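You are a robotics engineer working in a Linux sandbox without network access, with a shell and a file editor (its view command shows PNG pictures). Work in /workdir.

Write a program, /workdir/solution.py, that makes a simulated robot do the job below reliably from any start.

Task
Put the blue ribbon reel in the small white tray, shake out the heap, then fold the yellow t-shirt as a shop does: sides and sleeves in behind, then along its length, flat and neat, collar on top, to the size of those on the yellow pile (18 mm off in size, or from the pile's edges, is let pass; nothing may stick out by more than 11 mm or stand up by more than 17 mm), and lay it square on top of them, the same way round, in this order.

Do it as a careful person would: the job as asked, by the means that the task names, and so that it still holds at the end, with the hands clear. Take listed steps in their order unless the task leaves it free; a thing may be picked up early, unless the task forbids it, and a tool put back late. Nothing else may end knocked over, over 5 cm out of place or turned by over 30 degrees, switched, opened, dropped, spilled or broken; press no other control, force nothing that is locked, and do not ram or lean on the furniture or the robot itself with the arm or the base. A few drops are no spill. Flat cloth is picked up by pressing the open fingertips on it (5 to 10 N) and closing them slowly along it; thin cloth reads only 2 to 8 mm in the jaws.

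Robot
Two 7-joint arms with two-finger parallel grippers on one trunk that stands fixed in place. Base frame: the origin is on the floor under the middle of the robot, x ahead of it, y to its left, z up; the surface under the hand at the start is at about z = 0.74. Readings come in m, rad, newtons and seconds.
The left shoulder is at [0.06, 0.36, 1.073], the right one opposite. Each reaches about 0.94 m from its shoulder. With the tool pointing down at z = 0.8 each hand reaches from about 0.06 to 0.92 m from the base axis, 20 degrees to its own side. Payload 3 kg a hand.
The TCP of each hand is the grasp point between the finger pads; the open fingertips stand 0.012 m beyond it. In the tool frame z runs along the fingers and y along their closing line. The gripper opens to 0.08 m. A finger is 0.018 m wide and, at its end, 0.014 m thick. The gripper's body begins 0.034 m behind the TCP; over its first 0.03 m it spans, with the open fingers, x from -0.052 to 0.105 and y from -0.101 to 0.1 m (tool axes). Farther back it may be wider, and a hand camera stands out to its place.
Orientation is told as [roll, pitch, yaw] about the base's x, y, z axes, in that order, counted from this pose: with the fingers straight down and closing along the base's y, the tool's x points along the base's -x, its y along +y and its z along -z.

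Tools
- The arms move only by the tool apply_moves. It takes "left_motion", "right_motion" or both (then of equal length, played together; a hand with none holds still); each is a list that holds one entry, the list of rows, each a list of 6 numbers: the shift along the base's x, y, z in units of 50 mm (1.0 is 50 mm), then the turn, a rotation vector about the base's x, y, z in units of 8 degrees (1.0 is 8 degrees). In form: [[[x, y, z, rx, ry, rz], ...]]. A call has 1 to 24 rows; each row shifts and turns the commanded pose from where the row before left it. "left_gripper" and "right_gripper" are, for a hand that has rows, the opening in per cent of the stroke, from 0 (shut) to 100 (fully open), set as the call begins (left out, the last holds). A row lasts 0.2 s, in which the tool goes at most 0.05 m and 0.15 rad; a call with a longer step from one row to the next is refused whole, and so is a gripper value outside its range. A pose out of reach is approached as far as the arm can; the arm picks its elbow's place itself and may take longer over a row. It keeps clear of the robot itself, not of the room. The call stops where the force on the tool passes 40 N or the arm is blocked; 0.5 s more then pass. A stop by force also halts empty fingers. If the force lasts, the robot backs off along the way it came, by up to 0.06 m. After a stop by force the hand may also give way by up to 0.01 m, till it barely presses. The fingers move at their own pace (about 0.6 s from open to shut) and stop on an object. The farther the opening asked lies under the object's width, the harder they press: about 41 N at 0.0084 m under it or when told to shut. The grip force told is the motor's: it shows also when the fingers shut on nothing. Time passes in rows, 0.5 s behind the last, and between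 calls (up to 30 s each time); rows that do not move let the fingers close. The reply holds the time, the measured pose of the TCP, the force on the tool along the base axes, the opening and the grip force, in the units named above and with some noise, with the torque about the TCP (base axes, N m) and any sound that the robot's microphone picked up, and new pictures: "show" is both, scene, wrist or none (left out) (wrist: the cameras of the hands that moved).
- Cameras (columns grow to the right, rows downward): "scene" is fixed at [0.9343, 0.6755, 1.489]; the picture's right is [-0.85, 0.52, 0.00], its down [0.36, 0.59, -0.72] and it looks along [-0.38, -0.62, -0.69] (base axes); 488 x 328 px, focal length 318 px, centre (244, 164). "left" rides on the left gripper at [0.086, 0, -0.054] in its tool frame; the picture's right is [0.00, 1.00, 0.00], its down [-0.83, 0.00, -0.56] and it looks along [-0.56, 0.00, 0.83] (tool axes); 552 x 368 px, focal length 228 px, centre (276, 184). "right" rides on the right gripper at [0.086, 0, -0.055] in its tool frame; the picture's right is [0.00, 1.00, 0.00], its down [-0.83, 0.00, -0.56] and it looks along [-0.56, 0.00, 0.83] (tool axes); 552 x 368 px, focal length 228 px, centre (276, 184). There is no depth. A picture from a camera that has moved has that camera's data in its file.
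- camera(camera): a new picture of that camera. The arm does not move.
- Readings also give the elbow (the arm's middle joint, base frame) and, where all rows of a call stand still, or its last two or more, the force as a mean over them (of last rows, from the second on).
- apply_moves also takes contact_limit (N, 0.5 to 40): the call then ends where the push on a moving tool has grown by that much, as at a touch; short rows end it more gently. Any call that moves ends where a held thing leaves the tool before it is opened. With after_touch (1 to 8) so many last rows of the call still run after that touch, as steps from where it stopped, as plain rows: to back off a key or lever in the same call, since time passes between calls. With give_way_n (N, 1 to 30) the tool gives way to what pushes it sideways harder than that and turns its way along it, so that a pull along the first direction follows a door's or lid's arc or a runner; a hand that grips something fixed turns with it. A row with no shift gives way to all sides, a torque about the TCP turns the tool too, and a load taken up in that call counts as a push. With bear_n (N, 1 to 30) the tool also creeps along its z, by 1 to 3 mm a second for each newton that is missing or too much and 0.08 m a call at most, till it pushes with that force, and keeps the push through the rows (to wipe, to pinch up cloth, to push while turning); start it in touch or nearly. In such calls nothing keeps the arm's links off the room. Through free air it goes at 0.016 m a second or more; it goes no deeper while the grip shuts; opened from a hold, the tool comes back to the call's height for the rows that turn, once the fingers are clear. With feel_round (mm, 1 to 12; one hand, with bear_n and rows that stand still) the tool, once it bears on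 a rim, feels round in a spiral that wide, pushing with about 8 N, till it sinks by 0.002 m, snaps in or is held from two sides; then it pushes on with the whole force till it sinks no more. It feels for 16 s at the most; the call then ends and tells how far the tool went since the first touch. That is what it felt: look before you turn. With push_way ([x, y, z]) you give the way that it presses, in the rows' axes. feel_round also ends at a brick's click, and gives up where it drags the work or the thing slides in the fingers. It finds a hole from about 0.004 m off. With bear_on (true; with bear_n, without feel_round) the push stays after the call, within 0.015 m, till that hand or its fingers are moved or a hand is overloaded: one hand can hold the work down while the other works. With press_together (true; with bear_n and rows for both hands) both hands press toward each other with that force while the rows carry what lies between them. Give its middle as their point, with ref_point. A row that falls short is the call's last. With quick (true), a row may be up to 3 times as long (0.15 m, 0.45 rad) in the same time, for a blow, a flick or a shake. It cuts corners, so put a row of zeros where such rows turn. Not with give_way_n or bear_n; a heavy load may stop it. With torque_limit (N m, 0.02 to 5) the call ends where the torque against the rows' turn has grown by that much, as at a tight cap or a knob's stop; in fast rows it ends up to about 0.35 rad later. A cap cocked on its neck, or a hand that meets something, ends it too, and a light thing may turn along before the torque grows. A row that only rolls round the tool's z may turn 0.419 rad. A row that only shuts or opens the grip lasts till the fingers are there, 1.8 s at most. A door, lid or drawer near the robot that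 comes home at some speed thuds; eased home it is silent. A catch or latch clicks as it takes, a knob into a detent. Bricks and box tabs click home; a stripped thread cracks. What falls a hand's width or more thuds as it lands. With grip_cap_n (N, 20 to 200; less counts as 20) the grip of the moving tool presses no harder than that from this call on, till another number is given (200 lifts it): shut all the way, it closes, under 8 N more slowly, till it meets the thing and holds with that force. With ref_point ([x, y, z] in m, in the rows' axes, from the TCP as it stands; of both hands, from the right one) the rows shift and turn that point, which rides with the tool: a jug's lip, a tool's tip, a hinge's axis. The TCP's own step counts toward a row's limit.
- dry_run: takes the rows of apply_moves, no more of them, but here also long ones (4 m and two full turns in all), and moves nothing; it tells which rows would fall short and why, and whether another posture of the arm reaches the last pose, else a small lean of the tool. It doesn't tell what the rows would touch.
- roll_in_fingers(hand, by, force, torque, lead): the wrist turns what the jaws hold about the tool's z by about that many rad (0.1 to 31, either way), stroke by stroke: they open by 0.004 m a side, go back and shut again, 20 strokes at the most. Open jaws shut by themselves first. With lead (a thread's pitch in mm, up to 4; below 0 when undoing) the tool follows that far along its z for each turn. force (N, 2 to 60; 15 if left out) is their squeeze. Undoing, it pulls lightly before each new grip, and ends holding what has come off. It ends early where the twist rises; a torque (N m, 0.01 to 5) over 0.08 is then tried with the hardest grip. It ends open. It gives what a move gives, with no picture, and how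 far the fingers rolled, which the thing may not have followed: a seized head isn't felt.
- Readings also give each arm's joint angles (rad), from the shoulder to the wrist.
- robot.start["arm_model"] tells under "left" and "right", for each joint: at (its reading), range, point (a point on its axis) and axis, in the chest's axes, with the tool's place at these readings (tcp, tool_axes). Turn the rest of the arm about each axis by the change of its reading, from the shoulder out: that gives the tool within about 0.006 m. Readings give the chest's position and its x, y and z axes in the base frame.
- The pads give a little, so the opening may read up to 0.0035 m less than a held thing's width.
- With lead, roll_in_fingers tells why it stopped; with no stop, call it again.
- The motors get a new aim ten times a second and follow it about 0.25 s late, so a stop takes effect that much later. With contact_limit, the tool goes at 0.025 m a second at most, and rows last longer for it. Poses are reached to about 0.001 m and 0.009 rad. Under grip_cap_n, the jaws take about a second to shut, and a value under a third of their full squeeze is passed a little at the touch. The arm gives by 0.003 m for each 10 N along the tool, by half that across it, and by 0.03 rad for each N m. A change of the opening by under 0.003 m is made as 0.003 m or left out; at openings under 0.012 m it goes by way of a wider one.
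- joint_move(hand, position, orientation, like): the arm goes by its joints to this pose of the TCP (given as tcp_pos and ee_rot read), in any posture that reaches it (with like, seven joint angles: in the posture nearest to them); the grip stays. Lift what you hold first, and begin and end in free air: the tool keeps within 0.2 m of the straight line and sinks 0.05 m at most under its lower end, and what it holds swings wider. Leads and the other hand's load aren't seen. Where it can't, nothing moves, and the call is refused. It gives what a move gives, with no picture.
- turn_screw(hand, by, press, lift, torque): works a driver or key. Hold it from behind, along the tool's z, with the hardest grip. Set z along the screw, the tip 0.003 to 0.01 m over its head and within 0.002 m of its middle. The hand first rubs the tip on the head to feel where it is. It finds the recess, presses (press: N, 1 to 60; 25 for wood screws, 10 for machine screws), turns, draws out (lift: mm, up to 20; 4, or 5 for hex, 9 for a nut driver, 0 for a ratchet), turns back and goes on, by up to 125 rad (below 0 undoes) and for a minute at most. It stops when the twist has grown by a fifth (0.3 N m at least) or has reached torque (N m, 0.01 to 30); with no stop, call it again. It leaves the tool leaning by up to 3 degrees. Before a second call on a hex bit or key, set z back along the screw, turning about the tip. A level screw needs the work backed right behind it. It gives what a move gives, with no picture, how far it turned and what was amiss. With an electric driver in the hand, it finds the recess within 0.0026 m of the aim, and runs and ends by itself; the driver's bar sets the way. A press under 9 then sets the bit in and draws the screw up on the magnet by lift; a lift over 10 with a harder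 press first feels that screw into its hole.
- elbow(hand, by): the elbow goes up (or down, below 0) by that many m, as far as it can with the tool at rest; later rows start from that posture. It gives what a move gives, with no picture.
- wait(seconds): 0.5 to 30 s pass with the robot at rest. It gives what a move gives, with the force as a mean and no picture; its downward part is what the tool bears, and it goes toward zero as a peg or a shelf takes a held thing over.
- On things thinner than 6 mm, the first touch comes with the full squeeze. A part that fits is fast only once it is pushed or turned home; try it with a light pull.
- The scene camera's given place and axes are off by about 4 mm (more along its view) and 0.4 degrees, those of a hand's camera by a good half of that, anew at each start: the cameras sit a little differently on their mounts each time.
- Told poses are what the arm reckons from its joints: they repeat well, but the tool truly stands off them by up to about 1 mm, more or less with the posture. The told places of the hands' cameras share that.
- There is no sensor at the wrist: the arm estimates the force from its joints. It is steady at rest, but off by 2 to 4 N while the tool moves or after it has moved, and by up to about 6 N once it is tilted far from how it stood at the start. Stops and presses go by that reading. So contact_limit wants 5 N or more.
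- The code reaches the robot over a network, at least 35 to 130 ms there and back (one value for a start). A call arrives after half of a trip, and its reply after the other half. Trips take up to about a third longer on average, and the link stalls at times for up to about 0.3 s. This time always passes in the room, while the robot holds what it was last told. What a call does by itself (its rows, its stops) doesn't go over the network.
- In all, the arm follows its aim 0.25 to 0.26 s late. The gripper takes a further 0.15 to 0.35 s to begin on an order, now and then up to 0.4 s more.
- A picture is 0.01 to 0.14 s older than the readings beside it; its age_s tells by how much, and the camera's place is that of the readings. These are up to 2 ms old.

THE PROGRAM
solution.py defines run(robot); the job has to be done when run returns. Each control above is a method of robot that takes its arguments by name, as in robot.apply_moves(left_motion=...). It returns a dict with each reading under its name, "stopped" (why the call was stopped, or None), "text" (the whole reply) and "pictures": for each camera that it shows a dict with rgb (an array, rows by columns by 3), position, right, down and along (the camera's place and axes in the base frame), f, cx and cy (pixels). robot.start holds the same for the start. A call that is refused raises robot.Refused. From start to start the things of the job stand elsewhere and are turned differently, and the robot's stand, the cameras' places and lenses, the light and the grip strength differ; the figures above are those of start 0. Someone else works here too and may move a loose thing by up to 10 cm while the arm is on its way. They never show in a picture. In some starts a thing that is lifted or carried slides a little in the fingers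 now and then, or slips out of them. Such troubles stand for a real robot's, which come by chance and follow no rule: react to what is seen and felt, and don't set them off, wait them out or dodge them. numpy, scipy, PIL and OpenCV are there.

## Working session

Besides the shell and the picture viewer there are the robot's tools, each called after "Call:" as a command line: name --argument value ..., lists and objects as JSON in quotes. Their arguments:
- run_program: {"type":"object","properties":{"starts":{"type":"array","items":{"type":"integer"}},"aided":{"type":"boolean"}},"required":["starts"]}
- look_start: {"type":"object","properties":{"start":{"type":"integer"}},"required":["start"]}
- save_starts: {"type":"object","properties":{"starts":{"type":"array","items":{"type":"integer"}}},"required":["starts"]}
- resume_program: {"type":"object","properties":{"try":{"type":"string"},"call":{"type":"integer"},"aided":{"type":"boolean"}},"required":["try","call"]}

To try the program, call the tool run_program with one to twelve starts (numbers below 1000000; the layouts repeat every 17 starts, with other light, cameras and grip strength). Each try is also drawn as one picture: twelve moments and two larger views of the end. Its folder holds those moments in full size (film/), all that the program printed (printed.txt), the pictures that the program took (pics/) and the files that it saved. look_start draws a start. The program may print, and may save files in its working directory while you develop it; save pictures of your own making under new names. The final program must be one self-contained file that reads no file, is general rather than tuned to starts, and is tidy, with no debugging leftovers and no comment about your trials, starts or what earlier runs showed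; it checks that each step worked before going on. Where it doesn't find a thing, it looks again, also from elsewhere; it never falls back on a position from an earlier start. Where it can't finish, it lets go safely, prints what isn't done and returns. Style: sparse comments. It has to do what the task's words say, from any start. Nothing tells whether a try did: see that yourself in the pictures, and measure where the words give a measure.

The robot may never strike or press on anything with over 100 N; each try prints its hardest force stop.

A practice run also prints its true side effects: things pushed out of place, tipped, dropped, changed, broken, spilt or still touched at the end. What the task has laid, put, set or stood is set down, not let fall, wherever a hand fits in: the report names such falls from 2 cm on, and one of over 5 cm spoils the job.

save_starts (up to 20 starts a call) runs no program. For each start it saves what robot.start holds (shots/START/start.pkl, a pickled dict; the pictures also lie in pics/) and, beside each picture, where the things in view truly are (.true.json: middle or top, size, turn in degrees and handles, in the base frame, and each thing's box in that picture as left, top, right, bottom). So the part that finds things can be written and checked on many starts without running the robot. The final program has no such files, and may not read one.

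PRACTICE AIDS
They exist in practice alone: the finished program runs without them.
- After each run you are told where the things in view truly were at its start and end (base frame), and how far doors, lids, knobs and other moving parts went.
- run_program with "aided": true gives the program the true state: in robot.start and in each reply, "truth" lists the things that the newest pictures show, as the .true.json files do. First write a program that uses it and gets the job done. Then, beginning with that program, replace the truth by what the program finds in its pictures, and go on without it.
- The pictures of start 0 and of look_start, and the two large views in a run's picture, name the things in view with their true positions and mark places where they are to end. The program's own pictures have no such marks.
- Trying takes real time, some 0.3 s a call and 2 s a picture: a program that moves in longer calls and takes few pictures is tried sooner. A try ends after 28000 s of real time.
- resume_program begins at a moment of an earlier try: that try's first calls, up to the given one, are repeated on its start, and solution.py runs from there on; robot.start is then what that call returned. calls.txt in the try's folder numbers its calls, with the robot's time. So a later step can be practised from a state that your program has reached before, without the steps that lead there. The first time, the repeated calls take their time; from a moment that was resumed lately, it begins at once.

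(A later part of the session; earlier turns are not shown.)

```bash
cd /workdir; grep -v '^TRUE' runs/034_start5/log.txt | grep -v 'joint_move\|dry_run' | cut -c1-330
```

```text
  #34 t=54.9 wait {'seconds': 0.5}
  #35 t=60.7  l [0.472, 0.149, 0.755] [0, -11, -80] F[0.2, 0.7, 1.2] g0.0284 r [0.506, -0.24, 0.756] [0, -11, 100] F[0.4, 0.3, 0.3] g0.0281  
   J a [0.35, 0.47, 0.18, 2.48, 0.72, 0.1, -1.59] [-0.63, 0.64, 0.68, 2.43, -0.74, 0.3, -1.08]
  #36 t=61.7  l [0.441, 0.127, 0.755] [0, -11, -73] F[0.3, 2.8, 0.3] g0.0281 r [0.522, -0.257, 0.755] [0, -11, 107] F[0.4, 1.4, -0.8] g0.0281  
   J 24 [0.4, 0.46, 0.24, 2.53, 0.81, 0.02, -1.48] [-0.7, 0.69, 0.72, 2.37, -0.73, 0.39, -1.25]
  #37 t=62.7  l [0.411, 0.1, 0.754] [0, -11, -65] F[0.6, 0.4, 2.3] g0.0284 r [0.537, -0.27, 0.756] [0, -11, 114] F[0.5, -0.7, 0.7] g0.0281  
   J 26 [0.47, 0.47, 0.29, 2.56, 0.91, -0.06, -1.34] [-0.74, 0.73, 0.76, 2.31, -0.74, 0.47, -1.41]
  #38 t=63.7  l [0.38, 0.071, 0.754] [0, -11, -59] F[-0.7, -0.7, 0.8] g0.0284 r [0.552, -0.281, 0.755] [0, -11, 121] F[0.4, -0.4, 1.9] g0.0281  
   J 28 [0.6, 0.47, 0.28, 2.56, 0.99, -0.1, -1.18] [-0.76, 0.77, 0.78, 2.25, -0.74, 0.55, -1.55]
  #39 t=64.7  l [0.353, 0.04, 0.754] [0, -11, -52] F[-0.6, 1.7, 1.8] g0.0281 r [0.565, -0.289, 0.756] [0, -11, 128] F[-0.8, 0.2, 0.5] g0.0281  
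   J 30 [0.81, 0.48, 0.2, 2.54, 1.06, -0.12, -0.99] [-0.78, 0.8, 0.79, 2.2, -0.74, 0.61, -1.68]
  #40 t=65.6  l [0.326, 0.007, 0.755] [0, -11, -45] F[-2.4, 2.8, 0.8] g0.0281 r [0.577, -0.294, 0.755] [0, -11, 135] F[-1.4, -1.0, 0.8] g0.0281  
   J 32 [1.09, 0.49, 0.04, 2.51, 1.09, -0.09, -0.76] [-0.78, 0.83, 0.8, 2.14, -0.76, 0.68, -1.8]
  #41 t=66.8  l [0.326, -0.04, 0.755] [0, -11, -45] F[-1.3, 1.4, 2.2] g0.0281 r [0.576, -0.341, 0.755] [0, -11, 135] F[0.0, -1.4, 0.3] g0.0281  
   J 34 [1.36, 0.54, -0.19, 2.42, 0.97, 0.03, -0.55] [-0.87, 0.83, 0.81, 2.15, -0.77, 0.69, -1.88]
  #42 t=67.8  l [0.326, -0.086, 0.754] [0, -11, -45] F[-1.4, 0.8, 0.4] g0.0284 r [0.576, -0.387, 0.755] [0, -11, 135] F[0.5, 0.1, 0.1] g0.0281  
   J 36 [1.52, 0.61, -0.33, 2.31, 0.9, 0.13, -0.41] [-0.94, 0.82, 0.8, 2.14, -0.76, 0.71, -1.97]
  #43 t=68.8  l [0.326, -0.101, 0.755] [0, -11, -45] F[-1.5, -1.5, -0.2] g0.0284 r [0.576, -0.404, 0.755] [0, -11, 135] F[0.0, -1.2, 1.0] g0.0281 stopped in row 2 (left hand): the force on the tool passed its limit at 40 N (the readings are from after the stop); the commanded pose is now the measured one stopped in row 2 (left h
   J 38 [1.54, 0.63, -0.35, 2.27, 0.87, 0.15, -0.37] [-0.96, 0.82, 0.79, 2.14, -0.75, 0.71, -2.0]
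  #44 t=70.4  l [0.326, -0.1, 0.904] [0, -11, -45] F[-0.4, -1.1, 1.4] g0.0284 r [0.575, -0.402, 0.904] [0, -11, 135] F[1.6, -2.1, -0.3] g0.0281  
> look_at_pile [0.451, -0.33] real 66
  #45 t=74.7 left_gr=100.0 right_g=100.0 l [0.461, -0.089, 1.221] [0, 10, 0] F[-0.4, 0.1, 1.2] g0.0799 r [0.46, -0.408, 1.22] [0, 10, 0] F[0.3, -0.8, -0.8] g0.0797  
  #46 t=76.8 elbow {'hand': 'left', 'by': 0.3}
  #47 t=78.2 elbow {'hand': 'right', 'by': 0.3}
= pile True Box([0.498, -0.125],43.5,[0.3, 0.25]) Box([0.494, -0.128],43.5,[0.227, 0.206]) near/left 0.30000000000000004 0.532
> bring Box([0.451, -0.33],90.0,[0.3, 0.25]) [1, 1] 0.020 6 real 71
> slide Box([0.451, -0.33],90.0,[0.3, 0.25]) [1, 1] real 71
  #50 t=82.9 left_gr=35.0 right_g=35.0 l [0.522, 0.082, 0.78] [0, -11, -92] F[-1.5, 0.1, 1.1] g0.0284 r [0.475, -0.332, 0.78] [0, -11, 88] F[0.4, -0.7, 0.0] g0.0281  
  #51 t=84.3  l [0.52, 0.08, 0.756] [0, -11, -91] F[-1.5, -0.1, 0.6] g0.0284 r [0.476, -0.33, 0.756] [0, -11, 88] F[0.2, -2.2, 0.8] g0.0281  
  #52 t=89.0  l [0.325, -0.179, 0.755] [0, -11, -45] F[-2.4, 4.7, 2.8] g0.0286 r [0.576, -0.481, 0.755] [0, -11, 135] F[1.5, 1.6, 1.8] g0.0284  
  #53 t=90.7  l [0.298, -0.153, 0.905] [0, -12, -45] F[-1.4, -1.3, -0.9] g0.0284 r [0.604, -0.508, 0.905] [0, -11, 135] F[1.1, -1.1, -0.5] g0.0281  
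> look_at_pile [0.451, -0.33] real 86
  #54 t=95.0 left_gr=100.0 right_g=100.0 l [0.46, -0.089, 1.22] [0, 10, 0] F[0.2, -1.4, -0.8] g0.0799 r [0.46, -0.41, 1.22] [0, 10, 0] F[1.2, -1.2, -0.4] g0.0799  
  #55 t=96.1 elbow {'hand': 'left', 'by': 0.3}
  #56 t=98.5 elbow {'hand': 'right', 'by': 0.3}
= pile True Box([0.454, -0.321],90.3,[0.3, 0.25]) Box([0.452, -0.321],90.3,[0.235, 0.206]) near/left 0.30000000000000004 0.532
===== (0.489, 0.155, 91.7)
  #59 t=100.1  l [0.488, -0.041, 1.22] [0, 10, 0] F[-1.0, -0.4, 1.3] g0.0799 r [0.488, -0.36, 1.221] [0, 10, 0] F[0.1, -1.7, -0.2] g0.0799  
= shortfall 0.261
= shortfall 0
[(np.float64(-53.347577972366935), 'left', np.False_), (np.float64(1.9785929762655796), 'right', np.True_)]
      [([0.402, 0.152, 0.752], [-0.0, 15.0, 2.0]), ([0.585, 0.153, 0.772], [21.0, 28.0, 188.0])]
      [([0.402, 0.159, 0.789], [-8.0, 15.0, 1.0]), ([0.584, 0.159, 0.788], [18.0, 25.0, 186.0])]
      [([0.4, 0.205, 0.859], [-12.0, 12.0, 0.0]), ([0.581, 0.205, 0.859], [15.0, 16.0, 184.0])]
      [([0.399, 0.255, 0.909], [-12.0, 15.0, 0.0]), ([0.577, 0.254, 0.909], [20.0, 7.0, 183.0])]
      [([0.4, 0.185, 0.915], [-12.0, 9.0, 1.0]), ([0.58, 0.184, 0.914], [16.0, 10.0, 183.0])]
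      [([0.403, 0.066, 0.899], [-16.0, 9.0, 0.0]), ([0.584, 0.064, 0.899], [16.0, 10.0, 183.0])]
      [([0.405, -0.026, 0.868], [-8.0, 3.0, 1.0]), ([0.588, -0.026, 0.867], [19.0, 16.0, 184.0])]
      [([0.407, -0.147, 0.862], [-4.0, -3.0, 2.0]), ([0.59, -0.145, 0.861], [15.0, 13.0, 183.0])]
      [([0.412, -0.314, 0.852], [-4.0, -3.0, 2.0]), ([0.595, -0.312, 0.852], [12.0, 9.0, 183.0])]
      [([0.413, -0.372, 0.832], [-12.0, -6.0, 2.0]), ([0.596, -0.371, 0.832], [8.0, 6.0, 182.0])]
  #64 t=111.7 left_gr=55.0 right_g=55.0 l [0.407, 0.314, 1.003] [0, 14, 2] F[-0.5, 0.3, 1.2] g0.0440 r [0.581, -0.019, 1.003] [-23, -27, -174] F[0.3, -1.5, 2.3] g0.0440  
  #65 t=113.5 left_gr=55.0 right_g=55.0 l [0.403, 0.313, 1.001] [0, 15, 1] F[0.1, 0.2, 1.6] g0.0440 r [0.579, 0.159, 0.901] [0, -10, -178] F[1.1, -0.3, 0.7] g0.0440  
  #66 t=115.4 right_g=0.0 r [0.581, 0.158, 0.763] [0, -10, -178] F[1.2, 0.1, 0.8] g0.0000  
  #67 t=116.9  r [0.585, 0.154, 0.772] [-26, -24, -167] F[-0.7, -0.1, 1.3] g0.0000  
  #68 t=119.1 left_gr=55.0 l [0.402, 0.152, 0.87] [0, 15, 1] F[-1.2, -0.5, 0.1] g0.0440  
  #69 t=120.5 left_gr=0.0 l [0.405, 0.152, 0.763] [0, 15, 2] F[-0.8, -0.1, 1.9] g0.0000  
   J ((0.489, 0.155, 91.7), 'pinch') [0.26, 0.39, 0.23, 2.53, 0.09, 0.47, 0.42] [0.41, 1.18, 0.39, 1.08, 0.25, 1.13, -2.8]
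  #70 t=122.8  l [0.398, 0.255, 0.91] [-12, 15, -1] F[-0.6, -0.2, 0.6] g0.0000 r [0.577, 0.254, 0.909] [-20, -6, -176] F[0.5, -1.4, 0.0] g0.0000  
   J ((0.489, 0.155, 91.7), 0) [-0.1, -0.18, 0.32, 2.71, 0.42, 0.86, -0.11] [0.63, 0.95, 0.3, 1.13, 0.11, 0.92, -2.46]
  #71 t=128.3  l [0.413, -0.334, 0.845] [-7, -4, 2] F[0.9, 0.2, 1.7] g0.0000 r [0.595, -0.332, 0.845] [-11, -8, -177] F[0.2, -0.3, 0.3] g0.0000  
  #72 t=129.2  l [0.414, -0.372, 0.831] [-12, -6, 3] F[0.4, 0.3, 1.3] g0.0000 r [0.596, -0.372, 0.832] [-8, -6, -178] F[0.4, -0.4, 1.8] g0.0000  
   J ((0.489, 0.155, 91.7), 1) [0.98, 1.07, 0.23, 1.1, -0.29, 0.77, 1.3] [-0.11, 0.41, 0.07, 2.18, 0.17, 0.68, -3.37]
  #73 t=130.6  l [0.414, -0.393, 0.921] [-15, -7, 3] F[0.2, 0.2, 0.6] g0.0000 r [0.596, -0.391, 0.922] [-8, -6, -178] F[0.3, 0.0, -0.9] g0.0000  
  #74 t=132.0  l [0.414, -0.251, 0.921] [-15, -7, 3] F[1.0, 0.4, 0.8] g0.0000 r [0.596, -0.534, 0.922] [-8, -6, -177] F[0.3, 0.1, 0.6] g0.0000  
===== (0.475, 0.26, 89)
  #75 t=137.4  l [0.475, -0.041, 1.22] [0, 10, 0] F[-0.4, -0.9, 1.9] g0.0000 r [0.476, -0.36, 1.221] [0, 10, 0] F[-0.5, -0.8, -0.4] g0.0000  
= shortfall 0.252
= shortfall 0.086
[(np.float64(-48.39429692821689), 'left', np.False_), (np.float64(-15.90299640139859), 'right', np.True_)]
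      [([0.388, 0.262, 0.752], [0.0, 12.0, -1.0]), ([0.568, 0.254, 0.773], [24.0, 15.0, 182.0])]
      [([0.388, 0.268, 0.789], [-8.0, 15.0, -2.0]), ([0.567, 0.259, 0.789], [24.0, 9.0, 181.0])]
      [([0.39, 0.313, 0.859], [-7.0, 18.0, -2.0]), ([0.566, 0.303, 0.859], [28.0, 3.0, 180.0])]
      [([0.389, 0.367, 0.908], [-27.0, 13.0, -4.0]), ([0.564, 0.353, 0.908], [27.0, -13.0, 176.0])]
      [([0.389, 0.294, 0.914], [-11.0, 15.0, -3.0]), ([0.565, 0.284, 0.914], [20.0, -3.0, 178.0])]
      [([0.386, 0.175, 0.899], [-16.0, 12.0, -3.0]), ([0.564, 0.164, 0.899], [20.0, 3.0, 180.0])]
      [([0.384, 0.085, 0.867], [-16.0, 12.0, -3.0]), ([0.564, 0.074, 0.867], [20.0, 9.0, 181.0])]
      [([0.382, -0.035, 0.861], [-16.0, 12.0, -3.0]), ([0.563, -0.045, 0.861], [16.0, 18.0, 182.0])]
      [([0.378, -0.203, 0.852], [-12.0, 3.0, -1.0]), ([0.56, -0.211, 0.851], [12.0, 15.0, 181.0])]
      [([0.376, -0.265, 0.832], [-4.0, 0.0, -1.0]), ([0.558, -0.271, 0.832], [8.0, 12.0, 180.0])]
  #80 t=148.1 left_gr=55.0 right_g=55.0 l [0.387, 0.422, 1.0] [0, 12, -1] F[-0.4, 0.0, 1.4] g0.0440 r [0.569, 0.094, 1.0] [-25, -14, -174] F[-0.2, -2.4, 0.1] g0.0443  
  #81 t=150.7 left_gr=55.0 right_g=55.0 l [0.387, 0.422, 1.0] [0, 12, -1] F[0.7, 0.5, 1.1] g0.0440 r [0.568, 0.258, 0.901] [0, 19, 179] F[0.0, -1.7, -1.2] g0.0443  
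  #82 t=153.6 right_g=0.0 r [0.56, 0.259, 0.762] [0, 19, 179] F[-0.2, -1.7, 0.4] g0.0000  
  #83 t=156.1  r [0.568, 0.253, 0.773] [-26, -13, -175] F[-0.9, -0.8, 0.8] g0.0000  
  #84 t=158.1 left_gr=55.0 l [0.388, 0.262, 0.87] [0, 12, -1] F[-0.1, -0.5, 1.7] g0.0440  
  #85 t=159.5 left_gr=0.0 l [0.39, 0.262, 0.764] [0, 12, -1] F[-0.8, -1.0, 1.1] g0.0000  
   J ((0.475, 0.26, 89), 'pinch') [0.15, 0.28, 0.12, 2.73, 0.08, 0.34, 0.17] [0.54, 1.23, 0.45, 1.04, 0.09, 0.81, -2.56]
  #86 t=163.2  l [0.389, 0.367, 0.908] [-28, 10, -7] F[-0.4, 0.2, 1.1] g0.0000 r [0.564, 0.353, 0.909] [-30, 12, 173] F[-1.0, -1.7, -0.5] g0.0000  
   J ((0.475, 0.26, 89), 0) [-2.1, 0.63, 1.77, 2.74, -0.24, 0.91, -0.06] [0.83, 1.06, 0.19, 1.04, -0.09, 0.5, -2.13]
  #87 t=165.0  l [0.389, 0.332, 0.911] [-21, 13, -6] F[-0.4, -0.1, 1.4] g0.0000 r [0.566, 0.307, 0.912] [-23, 6, 176] F[-0.6, -1.1, -0.5] g0.0000  left hand out of reach, approached as far as the arm can: row 2 (row 2: the arm would meet the other arm; short by 0.014 m and 0.052 rad)
  #88 t=166.7  l [0.388, 0.303, 0.902] [-17, 12, -5] F[-0.5, -1.1, 1.9] g0.0000 r [0.564, 0.268, 0.899] [-21, 8, 177] F[0.8, -1.9, -0.9] g0.0000  left hand out of reach, approached as far as the arm can: row 2 (row 2: the arm would meet the other arm; short by 0.013 m and 0.035 rad)
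   J ((0.475, 0.26, 89), 'stop') [-2.01, 0.48, 1.96, 2.79, -0.23, 0.78, 0.17] [0.71, 0.86, 0.23, 1.36, -0.09, 0.57, -2.21]
STOP the left hand did not arrive
  #89 t=168.9  l [0.388, 0.283, 0.992] [-17, 12, -5] F[0.3, -1.4, 0.8] g0.0000 r [0.564, 0.248, 0.988] [-21, 8, 177] F[0.4, -0.5, 1.2] g0.0000  
  #90 t=170.2  l [0.388, 0.423, 0.991] [-17, 12, -5] F[-2.2, -0.5, 2.6] g0.0000 r [0.564, 0.107, 0.989] [-21, 8, 177] F[0.4, -1.2, 0.9] g0.0000  
===== (0.5, 0.21, 92)
  #91 t=175.6  l [0.501, -0.039, 1.22] [0, 10, 0] F[0.3, -0.8, 1.4] g0.0000 r [0.5, -0.36, 1.22] [0, 10, 0] F[1.1, -1.1, 1.1] g0.0000  
= shortfall 0.018
= shortfall 0
[(np.float64(-2.4841600301147024), 'left', np.False_), (np.float64(1.2150870867119328), 'right', np.True_)]
      [([0.412, 0.207, 0.752], [-0.0, 9.0, 2.0]), ([0.593, 0.209, 0.773], [23.0, 16.0, 185.0])]
      [([0.413, 0.214, 0.789], [-12.0, 15.0, 0.0]), ([0.592, 0.213, 0.789], [23.0, 10.0, 184.0])]
      [([0.411, 0.259, 0.859], [-12.0, 12.0, 1.0]), ([0.59, 0.258, 0.859], [24.0, 7.0, 183.0])]
      [([0.409, 0.309, 0.91], [-8.0, 12.0, 1.0]), ([0.586, 0.307, 0.909], [28.0, -2.0, 181.0])]
      [([0.411, 0.239, 0.915], [-12.0, 9.0, 1.0]), ([0.59, 0.239, 0.914], [20.0, 4.0, 183.0])]
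      [([0.414, 0.119, 0.9], [-12.0, 3.0, 2.0]), ([0.595, 0.12, 0.899], [16.0, 10.0, 183.0])]
      [([0.416, 0.028, 0.868], [-4.0, -0.0, 2.0]), ([0.599, 0.029, 0.867], [19.0, 16.0, 185.0])]
      [([0.42, -0.092, 0.862], [-4.0, -3.0, 2.0]), ([0.604, -0.09, 0.861], [15.0, 16.0, 184.0])]
      [([0.426, -0.26, 0.852], [-4.0, -3.0, 2.0]), ([0.609, -0.256, 0.851], [11.0, 12.0, 183.0])]
      [([0.428, -0.32, 0.832], [-4.0, -3.0, 2.0]), ([0.61, -0.316, 0.832], [8.0, 9.0, 183.0])]
  #96 t=188.6 left_gr=55.0 right_g=55.0 l [0.416, 0.367, 1.003] [0, 9, 2] F[0.2, -0.4, 0.6] g0.0440 r [0.589, 0.031, 1.002] [-22, -17, -179] F[0.0, -1.0, 1.4] g0.0437  
  #97 t=190.4 left_gr=55.0 right_g=55.0 l [0.412, 0.367, 1.0] [0, 9, 2] F[-0.4, 0.1, 2.6] g0.0440 r [0.589, 0.212, 0.901] [0, 7, -178] F[2.1, -1.6, 0.9] g0.0437  
  #98 t=192.3 right_g=0.0 r [0.588, 0.214, 0.763] [0, 7, -178] F[0.9, -1.0, 1.3] g0.0000  
  #99 t=193.9  r [0.593, 0.209, 0.773] [-25, -14, -172] F[-0.2, -1.0, 0.1] g0.0000  
  #100 t=196.7 left_gr=55.0 l [0.412, 0.208, 0.87] [0, 9, 2] F[-0.1, 0.3, 1.6] g0.0440  
  #101 t=198.6 left_gr=0.0 l [0.413, 0.206, 0.763] [0, 9, 2] F[-0.3, 0.2, 1.8] g0.0000  
   J ((0.5, 0.21, 92), 'pinch') [0.21, 0.34, 0.17, 2.64, 0.01, 0.31, 0.4] [0.48, 1.21, 0.42, 1.05, 0.13, 0.91, -2.67]
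  #102 t=202.0  l [0.41, 0.299, 0.901] [-9, 12, 0] F[-0.9, -0.9, 2.2] g0.0000 r [0.586, 0.307, 0.909] [-28, 3, -179] F[-0.4, -0.9, 0.2] g0.0000  left hand out of reach, approached as far as the arm can: row 8 (row 8: the arm would meet the other arm; short by 0.013 m and 0.017 rad)
   J ((0.5, 0.21, 92), 0) [-0.26, -0.17, 0.39, 2.73, 0.35, 0.79, -0.14] [0.54, 1.09, 0.56, 1.05, -0.25, 0.7, -2.28]
  #103 t=208.2  l [0.426, -0.279, 0.844] [-4, -3, 2] F[0.5, 0.8, 0.9] g0.0000 r [0.609, -0.274, 0.845] [-11, -11, -176] F[0.8, -1.6, 1.2] g0.0000  
  #104 t=209.9  l [0.428, -0.319, 0.832] [-4, -3, 2] F[-0.1, -0.9, 1.9] g0.0000 r [0.611, -0.314, 0.833] [-8, -9, -177] F[0.3, -0.3, 1.3] g0.0000  
   J ((0.5, 0.21, 92), 1) [0.82, 1.01, 0.38, 1.21, -0.42, 0.91, 1.31] [-0.5, 0.53, 0.56, 2.09, -0.2, 0.76, -3.02]
  #105 t=212.0  l [0.428, -0.339, 0.922] [-4, -3, 2] F[1.1, -1.5, 0.2] g0.0000 r [0.61, -0.335, 0.922] [-8, -9, -177] F[0.4, -1.0, 0.2] g0.0000  
  #106 t=214.0  l [0.427, -0.2, 0.922] [-4, -3, 2] F[-0.2, 0.2, 0.8] g0.0000 r [0.61, -0.474, 0.923] [-8, -9, -177] F[1.2, 1.3, 0.1] g0.0000  
===== (0.475, 0.175, 88)
  #107 t=219.4  l [0.475, -0.039, 1.219] [0, 10, 0] F[-0.8, -1.5, 0.3] g0.0000 r [0.476, -0.361, 1.22] [0, 10, 0] F[1.1, 1.0, 0.1] g0.0000  
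= shortfall 0.189
= shortfall 0
[(np.float64(-36.93333867443631), 'left', np.False_), (np.float64(1.9764296052997485), 'right', np.True_)]
      [([0.389, 0.178, 0.751], [1.0, 18.0, -2.0]), ([0.57, 0.167, 0.772], [23.0, 27.0, 184.0])]
      [([0.388, 0.185, 0.789], [-7.0, 15.0, -3.0]), ([0.569, 0.173, 0.789], [20.0, 21.0, 182.0])]
      [([0.389, 0.229, 0.86], [-4.0, 12.0, -2.0]), ([0.57, 0.218, 0.859], [20.0, 18.0, 181.0])]
      [([0.392, 0.28, 0.909], [-7.0, 15.0, -3.0]), ([0.57, 0.267, 0.909], [24.0, 8.0, 180.0])]
      [([0.389, 0.21, 0.914], [-11.0, 12.0, -3.0]), ([0.568, 0.199, 0.914], [16.0, 9.0, 179.0])]
      [([0.384, 0.091, 0.899], [-16.0, 10.0, -3.0]), ([0.564, 0.079, 0.9], [12.0, 9.0, 179.0])]
      [([0.381, 0.001, 0.867], [-15.0, 13.0, -4.0]), ([0.562, -0.011, 0.867], [16.0, 15.0, 180.0])]
      [([0.375, -0.12, 0.862], [-8.0, 0.0, -2.0]), ([0.557, -0.13, 0.861], [12.0, 15.0, 180.0])]
      [([0.368, -0.288, 0.852], [-4.0, -3.0, -2.0]), ([0.55, -0.297, 0.852], [8.0, 9.0, 179.0])]
      [([0.366, -0.348, 0.832], [-4.0, -3.0, -2.0]), ([0.548, -0.356, 0.832], [4.0, 9.0, 178.0])]
  #112 t=230.7 left_gr=55.0 right_g=55.0 l [0.394, 0.338, 1.002] [0, 17, -2] F[0.0, -0.6, 0.9] g0.0440 r [0.568, -0.007, 1.003] [-22, -26, -178] F[0.2, -0.8, 1.2] g0.0437  
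  #113 t=233.3 left_gr=55.0 right_g=55.0 l [0.39, 0.337, 1.0] [0, 18, -2] F[-0.8, -0.2, 0.7] g0.0440 r [0.565, 0.17, 0.901] [0, -10, 178] F[0.0, 0.1, 0.7] g0.0437  
  #114 t=235.9 right_g=0.0 r [0.567, 0.174, 0.764] [0, -10, 178] F[1.8, -0.7, 0.2] g0.0000  
  #115 t=237.3  r [0.57, 0.167, 0.772] [-27, -24, -170] F[0.1, -1.8, 0.5] g0.0000  
  #116 t=240.1 left_gr=55.0 l [0.39, 0.18, 0.87] [0, 18, -2] F[0.4, -0.7, 1.9] g0.0440  
  #117 t=242.7 left_gr=0.0 l [0.392, 0.177, 0.763] [0, 18, -2] F[-0.8, 0.3, 1.1] g0.0000  
   J ((0.475, 0.175, 88), 'pinch') [0.23, 0.36, 0.22, 2.56, 0.1, 0.52, 0.32] [0.42, 1.13, 0.39, 1.18, 0.29, 1.03, -2.76]
  #118 t=244.9  l [0.392, 0.28, 0.91] [-8, 14, -4] F[0.0, -0.4, 1.2] g0.0000 r [0.571, 0.267, 0.908] [-24, -9, -178] F[-0.5, -1.1, 1.5] g0.0000  
   J ((0.475, 0.175, 88), 0) [-0.02, -0.2, 0.2, 2.74, 0.28, 0.87, -0.09] [0.62, 0.96, 0.32, 1.12, 0.18, 0.89, -2.46]
  #119 t=250.6  l [0.369, -0.288, 0.852] [-4, -3, -2] F[-0.4, 0.8, 0.6] g0.0000 r [0.55, -0.297, 0.852] [-8, -8, 179] F[0.4, 0.1, -0.3] g0.0000  
  #120 t=251.8  l [0.366, -0.348, 0.833] [-4, -3, -2] F[-0.1, -0.4, 1.3] g0.0000 r [0.549, -0.356, 0.832] [-4, -9, 179] F[-0.8, 0.6, 1.3] g0.0000  
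   J ((0.475, 0.175, 88), 1) [1.07, 0.96, 0.14, 1.23, -0.17, 0.88, 1.21] [-0.05, 0.32, 0.04, 2.33, 0.11, 0.65, -3.22]
  #121 t=253.2  l [0.367, -0.368, 0.921] [-4, -3, -2] F[-0.1, -0.9, 0.5] g0.0000 r [0.548, -0.376, 0.922] [-4, -9, 179] F[0.0, -0.4, 0.0] g0.0000  
  #122 t=254.5  l [0.366, -0.228, 0.924] [-4, -3, -2] F[1.2, -0.2, 1.8] g0.0000 r [0.549, -0.517, 0.922] [-4, -9, 179] F[1.0, 0.3, -0.4] g0.0000  
===== (0.54, 0.226, 90)
  #123 t=259.9  l [0.539, -0.041, 1.219] [0, 10, 0] F[0.4, -0.9, 0.7] g0.0000 r [0.539, -0.361, 1.22] [0, 10, 0] F[0.9, -0.4, -0.4] g0.0000  
= shortfall 0.105
= shortfall 0.230
[(np.float64(-19.822562806419047), 'left', np.False_), (np.float64(-45.11989285875037), 'right', np.True_)]
      [([0.631, 0.226, 0.752], [0.0, 6.0, -180.0]), ([0.449, 0.226, 0.752], [0.0, -6.0, 0.0])]
      [([0.631, 0.231, 0.79], [0.0, 6.0, -180.0]), ([0.449, 0.231, 0.79], [0.0, -6.0, 0.0])]
      [([0.631, 0.277, 0.86], [-4.0, 6.0, -180.0]), ([0.449, 0.275, 0.86], [4.0, -6.0, -0.0])]
      [([0.631, 0.327, 0.91], [-4.0, 6.0, -180.0]), ([0.449, 0.324, 0.91], [12.0, -3.0, -0.0])]
      [([0.631, 0.257, 0.915], [-4.0, 6.0, -180.0]), ([0.449, 0.254, 0.915], [8.0, -3.0, -0.0])]
      [([0.631, 0.137, 0.9], [-4.0, 6.0, -180.0]), ([0.449, 0.135, 0.9], [4.0, -3.0, -0.0])]
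      [([0.631, 0.047, 0.868], [-4.0, 6.0, -180.0]), ([0.449, 0.045, 0.868], [4.0, -3.0, -0.0])]
      [([0.631, -0.073, 0.862], [-4.0, 6.0, -180.0]), ([0.45, -0.074, 0.862], [0.0, 0.0, 0.0])]
      [([0.628, -0.238, 0.851], [-16.0, -9.0, -179.0]), ([0.451, -0.242, 0.852], [4.0, 6.0, 0.0])]
      [([0.625, -0.299, 0.83], [-15.0, -27.0, -176.0]), ([0.45, -0.304, 0.832], [12.0, -0.0, 0.0])]
  #128 t=271.4 left_gr=55.0 right_g=55.0 l [0.632, 0.387, 1.0] [0, -6, 180] F[-1.1, -1.9, 1.4] g0.0437 r [0.449, 0.064, 1.0] [0, -6, 0] F[1.1, -1.5, -0.6] g0.0440  
  #129 t=273.2 left_gr=55.0 right_g=55.0 l [0.632, 0.226, 0.87] [0, -6, 180] F[-0.7, -0.6, 1.4] g0.0437 r [0.449, 0.225, 0.87] [0, -6, 0] F[-0.1, -1.9, 0.9] g0.0440  
  #130 t=275.1 left_gr=0.0 right_g=0.0 l [0.633, 0.227, 0.764] [0, -6, 180] F[0.5, 1.1, 0.4] g0.0000 r [0.448, 0.226, 0.764] [0, -6, 0] F[1.4, -0.1, 0.2] g0.0000  
   J ((0.54, 0.226, 90), 'pinch') [0.22, 0.66, 0.0, 1.96, 0.04, 0.63, -2.96] [0.72, 0.92, 0.32, 1.56, -0.54, 0.7, 1.34]
  #131 t=277.1  l [0.631, 0.326, 0.91] [4, -6, 179] F[-1.1, -2.3, 2.1] g0.0000 r [0.449, 0.323, 0.909] [12, -3, -1] F[0.0, -1.4, -0.8] g0.0000  
   J ((0.54, 0.226, 90), 0) [0.05, 0.33, -0.01, 2.05, 0.1, 0.86, -3.18] [0.72, 0.88, 0.46, 1.29, -0.38, 0.84, 1.22]
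  #132 t=280.5  l [0.631, 0.137, 0.9] [4, -6, 180] F[-0.2, -0.9, 0.1] g0.0000 r [0.449, 0.154, 0.902] [5, -3, 0] F[0.7, 1.2, 1.0] g0.0000  right hand out of reach, approached as far as the arm can: row 8 (row 8: the arm would meet the other arm; short by 0.018 m and 0.017 rad)
  #133 t=281.4  l [0.63, 0.118, 0.893] [4, -1, -178] F[-0.1, -0.5, 2.3] g0.0000 r [0.449, 0.144, 0.9] [6, -3, 0] F[1.4, 0.4, 1.7] g0.0000  left hand out of reach, approached as far as the arm can: row 1 (row 1: the arm would meet the other arm; short by 0.004 m and 0.017 rad) / right hand out of reach, approached as far as the a
   J ((0.54, 0.226, 90), 'stop') [1.13, 0.61, -0.81, 1.93, 0.67, 0.86, -3.15] [0.43, 0.49, 0.5, 1.97, -0.35, 0.64, 1.14]
STOP the left hand did not arrive
  #134 t=282.2  l [0.63, 0.111, 0.915] [4, -1, -179] F[-0.4, 0.0, -0.3] g0.0000 r [0.449, 0.143, 0.905] [6, -3, 0] F[1.9, 0.0, 0.3] g0.0000  right hand out of reach, approached as far as the arm can: row 1 (row 1: the arm would meet the other arm; short by 0.017 m and 0.0 rad)
STOP2 the left hand did not arrive
===== (0.5, 0.225, 90)
  #137 t=292.1  l [0.5, -0.039, 1.22] [0, 10, 0] F[-0.6, -0.9, 0.8] g0.0000 r [0.5, -0.359, 1.221] [0, 10, 0] F[0.5, -0.1, -0.4] g0.0000  
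= shortfall 0.036
= shortfall 0.031
[(np.float64(-5.404167374485387), 'left', np.False_), (np.float64(-5.01228419002611), 'right', np.True_)]
      [([0.412, 0.225, 0.752], [0.0, 9.0, 0.0]), ([0.592, 0.22, 0.773], [24.0, 12.0, 183.0])]
      [([0.413, 0.232, 0.789], [-12.0, 15.0, -2.0]), ([0.592, 0.226, 0.789], [20.0, 9.0, 182.0])]
      [([0.412, 0.277, 0.859], [-12.0, 12.0, -1.0]), ([0.591, 0.27, 0.859], [24.0, 3.0, 181.0])]
      [([0.412, 0.327, 0.91], [-8.0, 9.0, -1.0]), ([0.589, 0.319, 0.909], [28.0, -6.0, 179.0])]
      [([0.412, 0.257, 0.915], [-12.0, 9.0, -1.0]), ([0.59, 0.251, 0.914], [20.0, -0.0, 180.0])]
      [([0.411, 0.137, 0.9], [-12.0, 3.0, -0.0]), ([0.591, 0.132, 0.899], [16.0, 6.0, 181.0])]
      [([0.412, 0.047, 0.868], [-12.0, 9.0, -1.0]), ([0.593, 0.041, 0.867], [20.0, 15.0, 183.0])]
      [([0.411, -0.073, 0.862], [-8.0, 3.0, -0.0]), ([0.594, -0.078, 0.861], [15.0, 18.0, 183.0])]
      [([0.41, -0.241, 0.852], [-8.0, 0.0, 0.0]), ([0.593, -0.245, 0.851], [12.0, 15.0, 182.0])]
      [([0.409, -0.302, 0.832], [-4.0, -3.0, 0.0]), ([0.592, -0.304, 0.832], [8.0, 9.0, 181.0])]
  #142 t=302.6 left_gr=55.0 right_g=55.0 l [0.411, 0.384, 1.001] [0, 9, 0] F[-0.1, -1.2, -0.3] g0.0440 r [0.593, 0.06, 1.001] [-24, -11, -175] F[-0.3, -2.2, 0.4] g0.0440  
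  #143 t=304.9 left_gr=55.0 right_g=55.0 l [0.411, 0.384, 1.0] [0, 9, 0] F[-0.4, -0.2, 0.2] g0.0440 r [0.592, 0.225, 0.9] [0, 12, 180] F[-0.6, 0.7, 0.3] g0.0440  
  #144 t=307.3 right_g=0.0 r [0.587, 0.226, 0.764] [0, 12, -180] F[1.8, -2.0, 1.3] g0.0000  
  #145 t=309.0  r [0.592, 0.22, 0.773] [-25, -11, -175] F[0.1, -2.4, 0.6] g0.0000  
  #146 t=311.0 left_gr=55.0 l [0.411, 0.225, 0.87] [1, 9, 0] F[-0.2, -0.1, 0.8] g0.0440  
  #147 t=312.4 left_gr=0.0 l [0.414, 0.225, 0.764] [0, 9, 0] F[-0.4, -0.8, 0.4] g0.0000  
   J ((0.5, 0.225, 90), 'pinch') [0.18, 0.33, 0.15, 2.66, 0.04, 0.31, 0.3] [0.5, 1.19, 0.41, 1.1, 0.11, 0.81, -2.62]
  #148 t=315.9  l [0.412, 0.301, 0.884] [-10, 10, -2] F[-0.6, -1.1, 0.5] g0.0000 r [0.589, 0.303, 0.891] [-27, 3, 179] F[0.3, -0.9, 1.1] g0.0000  left hand out of reach, approached as far as the arm can: row 7 (row 7: the arm would meet the other arm; short by 0.013 m and 0.017 rad)
   J ((0.5, 0.225, 90), 'stop') [-0.22, -0.12, 0.34, 2.74, 0.36, 0.71, -0.2] [0.48, 1.16, 0.67, 1.03, -0.44, 0.72, -2.16]
STOP the left hand did not arrive
  #149 t=317.4  l [0.412, 0.281, 0.974] [-10, 10, -2] F[0.0, 0.5, -1.0] g0.0000 r [0.589, 0.282, 0.981] [-27, 3, 179] F[0.5, -0.6, 0.5] g0.0000  
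  #150 t=318.6  l [0.412, 0.422, 0.973] [-10, 10, -2] F[-0.6, -1.2, 2.2] g0.0000 r [0.59, 0.143, 0.982] [-27, 3, 179] F[0.2, -0.4, 0.5] g0.0000  
===== (0.48, -0.134, -90)
  #151 t=324.8  l [0.479, 0.359, 1.221] [0, 10, 0] F[-0.3, -2.3, 0.1] g0.0000 r [0.48, 0.039, 1.219] [0, 10, 0] F[0.5, -0.9, 0.6] g0.0000  
= shortfall 0
= shortfall 0.068
[(np.float64(1.8655835939858163), 'left', np.False_), (np.float64(-14.86339449906777), 'right', np.False_)]
      [([0.574, -0.134, 0.786], [0.0, 18.0, -180.0]), ([0.392, -0.134, 0.787], [0.0, 12.0, 0.0])]
      [([0.573, -0.139, 0.825], [0.0, 15.0, -180.0]), ([0.392, -0.139, 0.825], [0.0, 9.0, 0.0])]
      [([0.572, -0.184, 0.895], [0.0, 9.0, -180.0]), ([0.391, -0.184, 0.895], [0.0, 6.0, 0.0])]
      [([0.571, -0.232, 0.945], [-8.0, 3.0, -180.0]), ([0.392, -0.235, 0.945], [4.0, 9.0, 0.0])]
      [([0.571, -0.163, 0.95], [-4.0, 3.0, -180.0]), ([0.391, -0.165, 0.95], [4.0, 6.0, 0.0])]
      [([0.571, -0.043, 0.935], [-4.0, 3.0, -180.0]), ([0.39, -0.045, 0.935], [4.0, -0.0, 0.0])]
      [([0.571, 0.047, 0.903], [-4.0, 3.0, -180.0]), ([0.389, 0.045, 0.903], [4.0, -3.0, -0.0])]
      [([0.571, 0.167, 0.897], [-4.0, 3.0, -180.0]), ([0.389, 0.165, 0.897], [4.0, -6.0, -0.0])]
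      [([0.571, 0.334, 0.887], [-4.0, 6.0, -180.0]), ([0.389, 0.333, 0.887], [4.0, -6.0, -0.0])]
      [([0.571, 0.394, 0.867], [-4.0, 3.0, -180.0]), ([0.388, 0.391, 0.867], [12.0, -9.0, -1.0])]
  #156 t=335.6 left_gr=55.0 right_g=55.0 l [0.572, 0.026, 1.0] [0, -18, 180] F[-1.1, -2.4, 1.7] g0.0435 r [0.391, -0.294, 1.0] [0, 12, 0] F[1.4, -1.2, 1.5] g0.0440  
  #157 t=339.8 left_gr=55.0 right_g=55.0 l [0.573, -0.133, 0.871] [0, -18, 180] F[-0.1, -0.3, 1.1] g0.0435 r [0.391, -0.134, 0.87] [0, 12, 0] F[1.9, -0.3, 0.3] g0.0440  
  #158 t=342.8 left_gr=0.0 right_g=0.0 l [0.582, -0.135, 0.814] [0, -18, 180] F[0.1, 0.2, -0.4] g0.0000 r [0.4, -0.134, 0.817] [0, 12, 0] F[1.0, -0.1, 0.1] g0.0000  
   J ((0.48, -0.134, -90), 'pinch') [0.12, 1.42, 1.21, 1.06, -0.98, 1.48, -2.08] [0.25, 0.22, 0.3, 2.57, 0.09, 0.55, 0.47]
  #159 t=343.6  l [0.582, -0.134, 0.815] [0, -18, 180] F[0.6, -0.4, 0.5] g0.0000 r [0.391, -0.14, 0.824] [0, 9, 0] F[0.6, 0.2, 0.3] g0.0000  left hand out of reach, approached as far as the arm can: row 1 (row 1: the arm would meet the other arm; short by 0.014 m and 0.052 rad)
   J ((0.48, -0.134, -90), 'stop') [0.11, 1.42, 1.21, 1.06, -0.98, 1.48, -2.08] [0.26, 0.16, 0.3, 2.64, 0.08, 0.48, 0.48]
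STOP the left hand did not arrive
  #160 t=344.9  l [0.581, -0.115, 0.905] [0, -18, 180] F[-0.7, 0.2, 0.1] g0.0000 r [0.392, -0.12, 0.915] [0, 9, 0] F[0.8, 0.5, -0.5] g0.0000  
  #161 t=346.1  l [0.582, 0.024, 0.905] [0, -18, 180] F[-0.8, -0.7, 1.9] g0.0000 r [0.391, -0.26, 0.914] [0, 9, 0] F[0.4, 0.6, 1.6] g0.0000  
===== (0.54, -0.226, -90)
  #162 t=351.5  l [0.54, 0.361, 1.22] [0, 10, 0] F[-0.1, -0.7, -0.9] g0.0000 r [0.54, 0.04, 1.221] [0, 10, 0] F[-0.6, -0.5, -0.8] g0.0000  
= shortfall 0.132
= shortfall 0.053
[(np.float64(-24.736352939093546), 'left', np.True_), (np.float64(-9.970333516992545), 'right', np.False_)]
      [([0.448, -0.226, 0.787], [0.0, -9.0, 0.0]), ([0.632, -0.226, 0.787], [0.0, 9.0, 180.0])]
      [([0.448, -0.231, 0.825], [0.0, -9.0, 0.0]), ([0.632, -0.231, 0.825], [0.0, 9.0, 180.0])]
      [([0.447, -0.275, 0.895], [-4.0, -15.0, 1.0]), ([0.631, -0.276, 0.895], [0.0, 6.0, 180.0])]
      [([0.446, -0.324, 0.944], [-12.0, -18.0, 2.0]), ([0.631, -0.326, 0.945], [0.0, 6.0, 180.0])]
      [([0.446, -0.254, 0.949], [-12.0, -18.0, 2.0]), ([0.631, -0.257, 0.95], [4.0, 6.0, 180.0])]
      [([0.447, -0.134, 0.934], [-8.0, -15.0, 1.0]), ([0.632, -0.138, 0.935], [8.0, 9.0, 181.0])]
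      [([0.448, -0.046, 0.903], [0.0, -12.0, 0.0]), ([0.633, -0.048, 0.902], [8.0, 15.0, 181.0])]
      [([0.449, 0.074, 0.897], [0.0, -6.0, 0.0]), ([0.634, 0.072, 0.896], [11.0, 21.0, 182.0])]
      [([0.45, 0.245, 0.887], [-16.0, 0.0, 0.0]), ([0.629, 0.238, 0.886], [16.0, -6.0, 179.0])]
      [([0.448, 0.302, 0.867], [0.0, -9.0, 0.0]), ([0.626, 0.298, 0.866], [15.0, -18.0, 177.0])]
  #167 t=365.1 left_gr=55.0 right_g=55.0 l [0.447, -0.066, 1.0] [0, -9, 1] F[0.5, 0.0, 0.8] g0.0440 r [0.632, -0.386, 1.001] [0, -9, -180] F[-0.1, 0.4, 0.9] g0.0440  
  #168 t=367.0 left_gr=55.0 right_g=55.0 l [0.447, -0.226, 0.87] [0, -9, 1] F[0.2, -0.2, -0.5] g0.0440 r [0.632, -0.226, 0.87] [0, -9, -180] F[1.2, -0.2, 1.0] g0.0440  
  #169 t=368.4 left_gr=0.0 right_g=0.0 l [0.444, -0.227, 0.818] [0, -9, 0] F[-0.5, -1.2, 2.6] g0.0000 r [0.636, -0.226, 0.817] [0, -9, -180] F[1.8, 0.0, 1.3] g0.0000  
   J ((0.54, -0.226, -90), 'pinch') [0.69, 0.81, 0.38, 1.62, -0.61, 0.74, 1.4] [0.21, 0.57, 0.01, 1.93, 0.04, 0.79, -2.96]
  #170 t=370.4  l [0.447, -0.323, 0.943] [-12, -17, 3] F[-1.5, 0.1, 1.8] g0.0000 r [0.632, -0.327, 0.944] [0, -6, 180] F[0.4, 0.0, -0.3] g0.0000  
   J ((0.54, -0.226, -90), 0) [0.8, 0.77, 0.37, 1.4, -0.62, 0.76, 1.46] [0.08, 0.28, -0.02, 2.02, 0.02, 0.95, -3.1]
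  #171 t=376.5  l [0.45, 0.243, 0.887] [-16, 0, 0] F[-1.2, 0.4, 1.9] g0.0000 r [0.628, 0.238, 0.887] [-16, 6, 178] F[1.3, -1.9, 0.0] g0.0000  
  #172 t=377.4  l [0.449, 0.264, 0.88] [-11, -4, 1] F[-0.9, -0.3, 0.5] g0.0000 r [0.628, 0.244, 0.885] [-16, 7, 178] F[-0.2, -2.1, 0.7] g0.0000  right hand out of reach, approached as far as the arm can: row 1 (row 1: the arm would meet the other arm; short by 0.017 m and 0.07 rad)
   J ((0.54, -0.226, -90), 'stop') [0.0, -0.07, 0.26, 2.77, 0.51, 0.37, -0.21] [0.58, 1.04, 0.36, 1.07, -0.26, 0.79, -2.24]
STOP the left hand did not arrive
  #173 t=378.9  l [0.449, 0.284, 0.97] [-11, -4, 1] F[-2.2, 0.6, 0.7] g0.0000 r [0.628, 0.265, 0.976] [-20, 10, 177] F[-0.5, 0.8, -1.1] g0.0000  
  #174 t=380.3  l [0.448, 0.424, 0.97] [-11, -3, 1] F[-0.4, -0.3, 1.1] g0.0000 r [0.628, 0.124, 0.974] [-20, 10, 177] F[-0.4, -0.8, 0.7] g0.0000  
```

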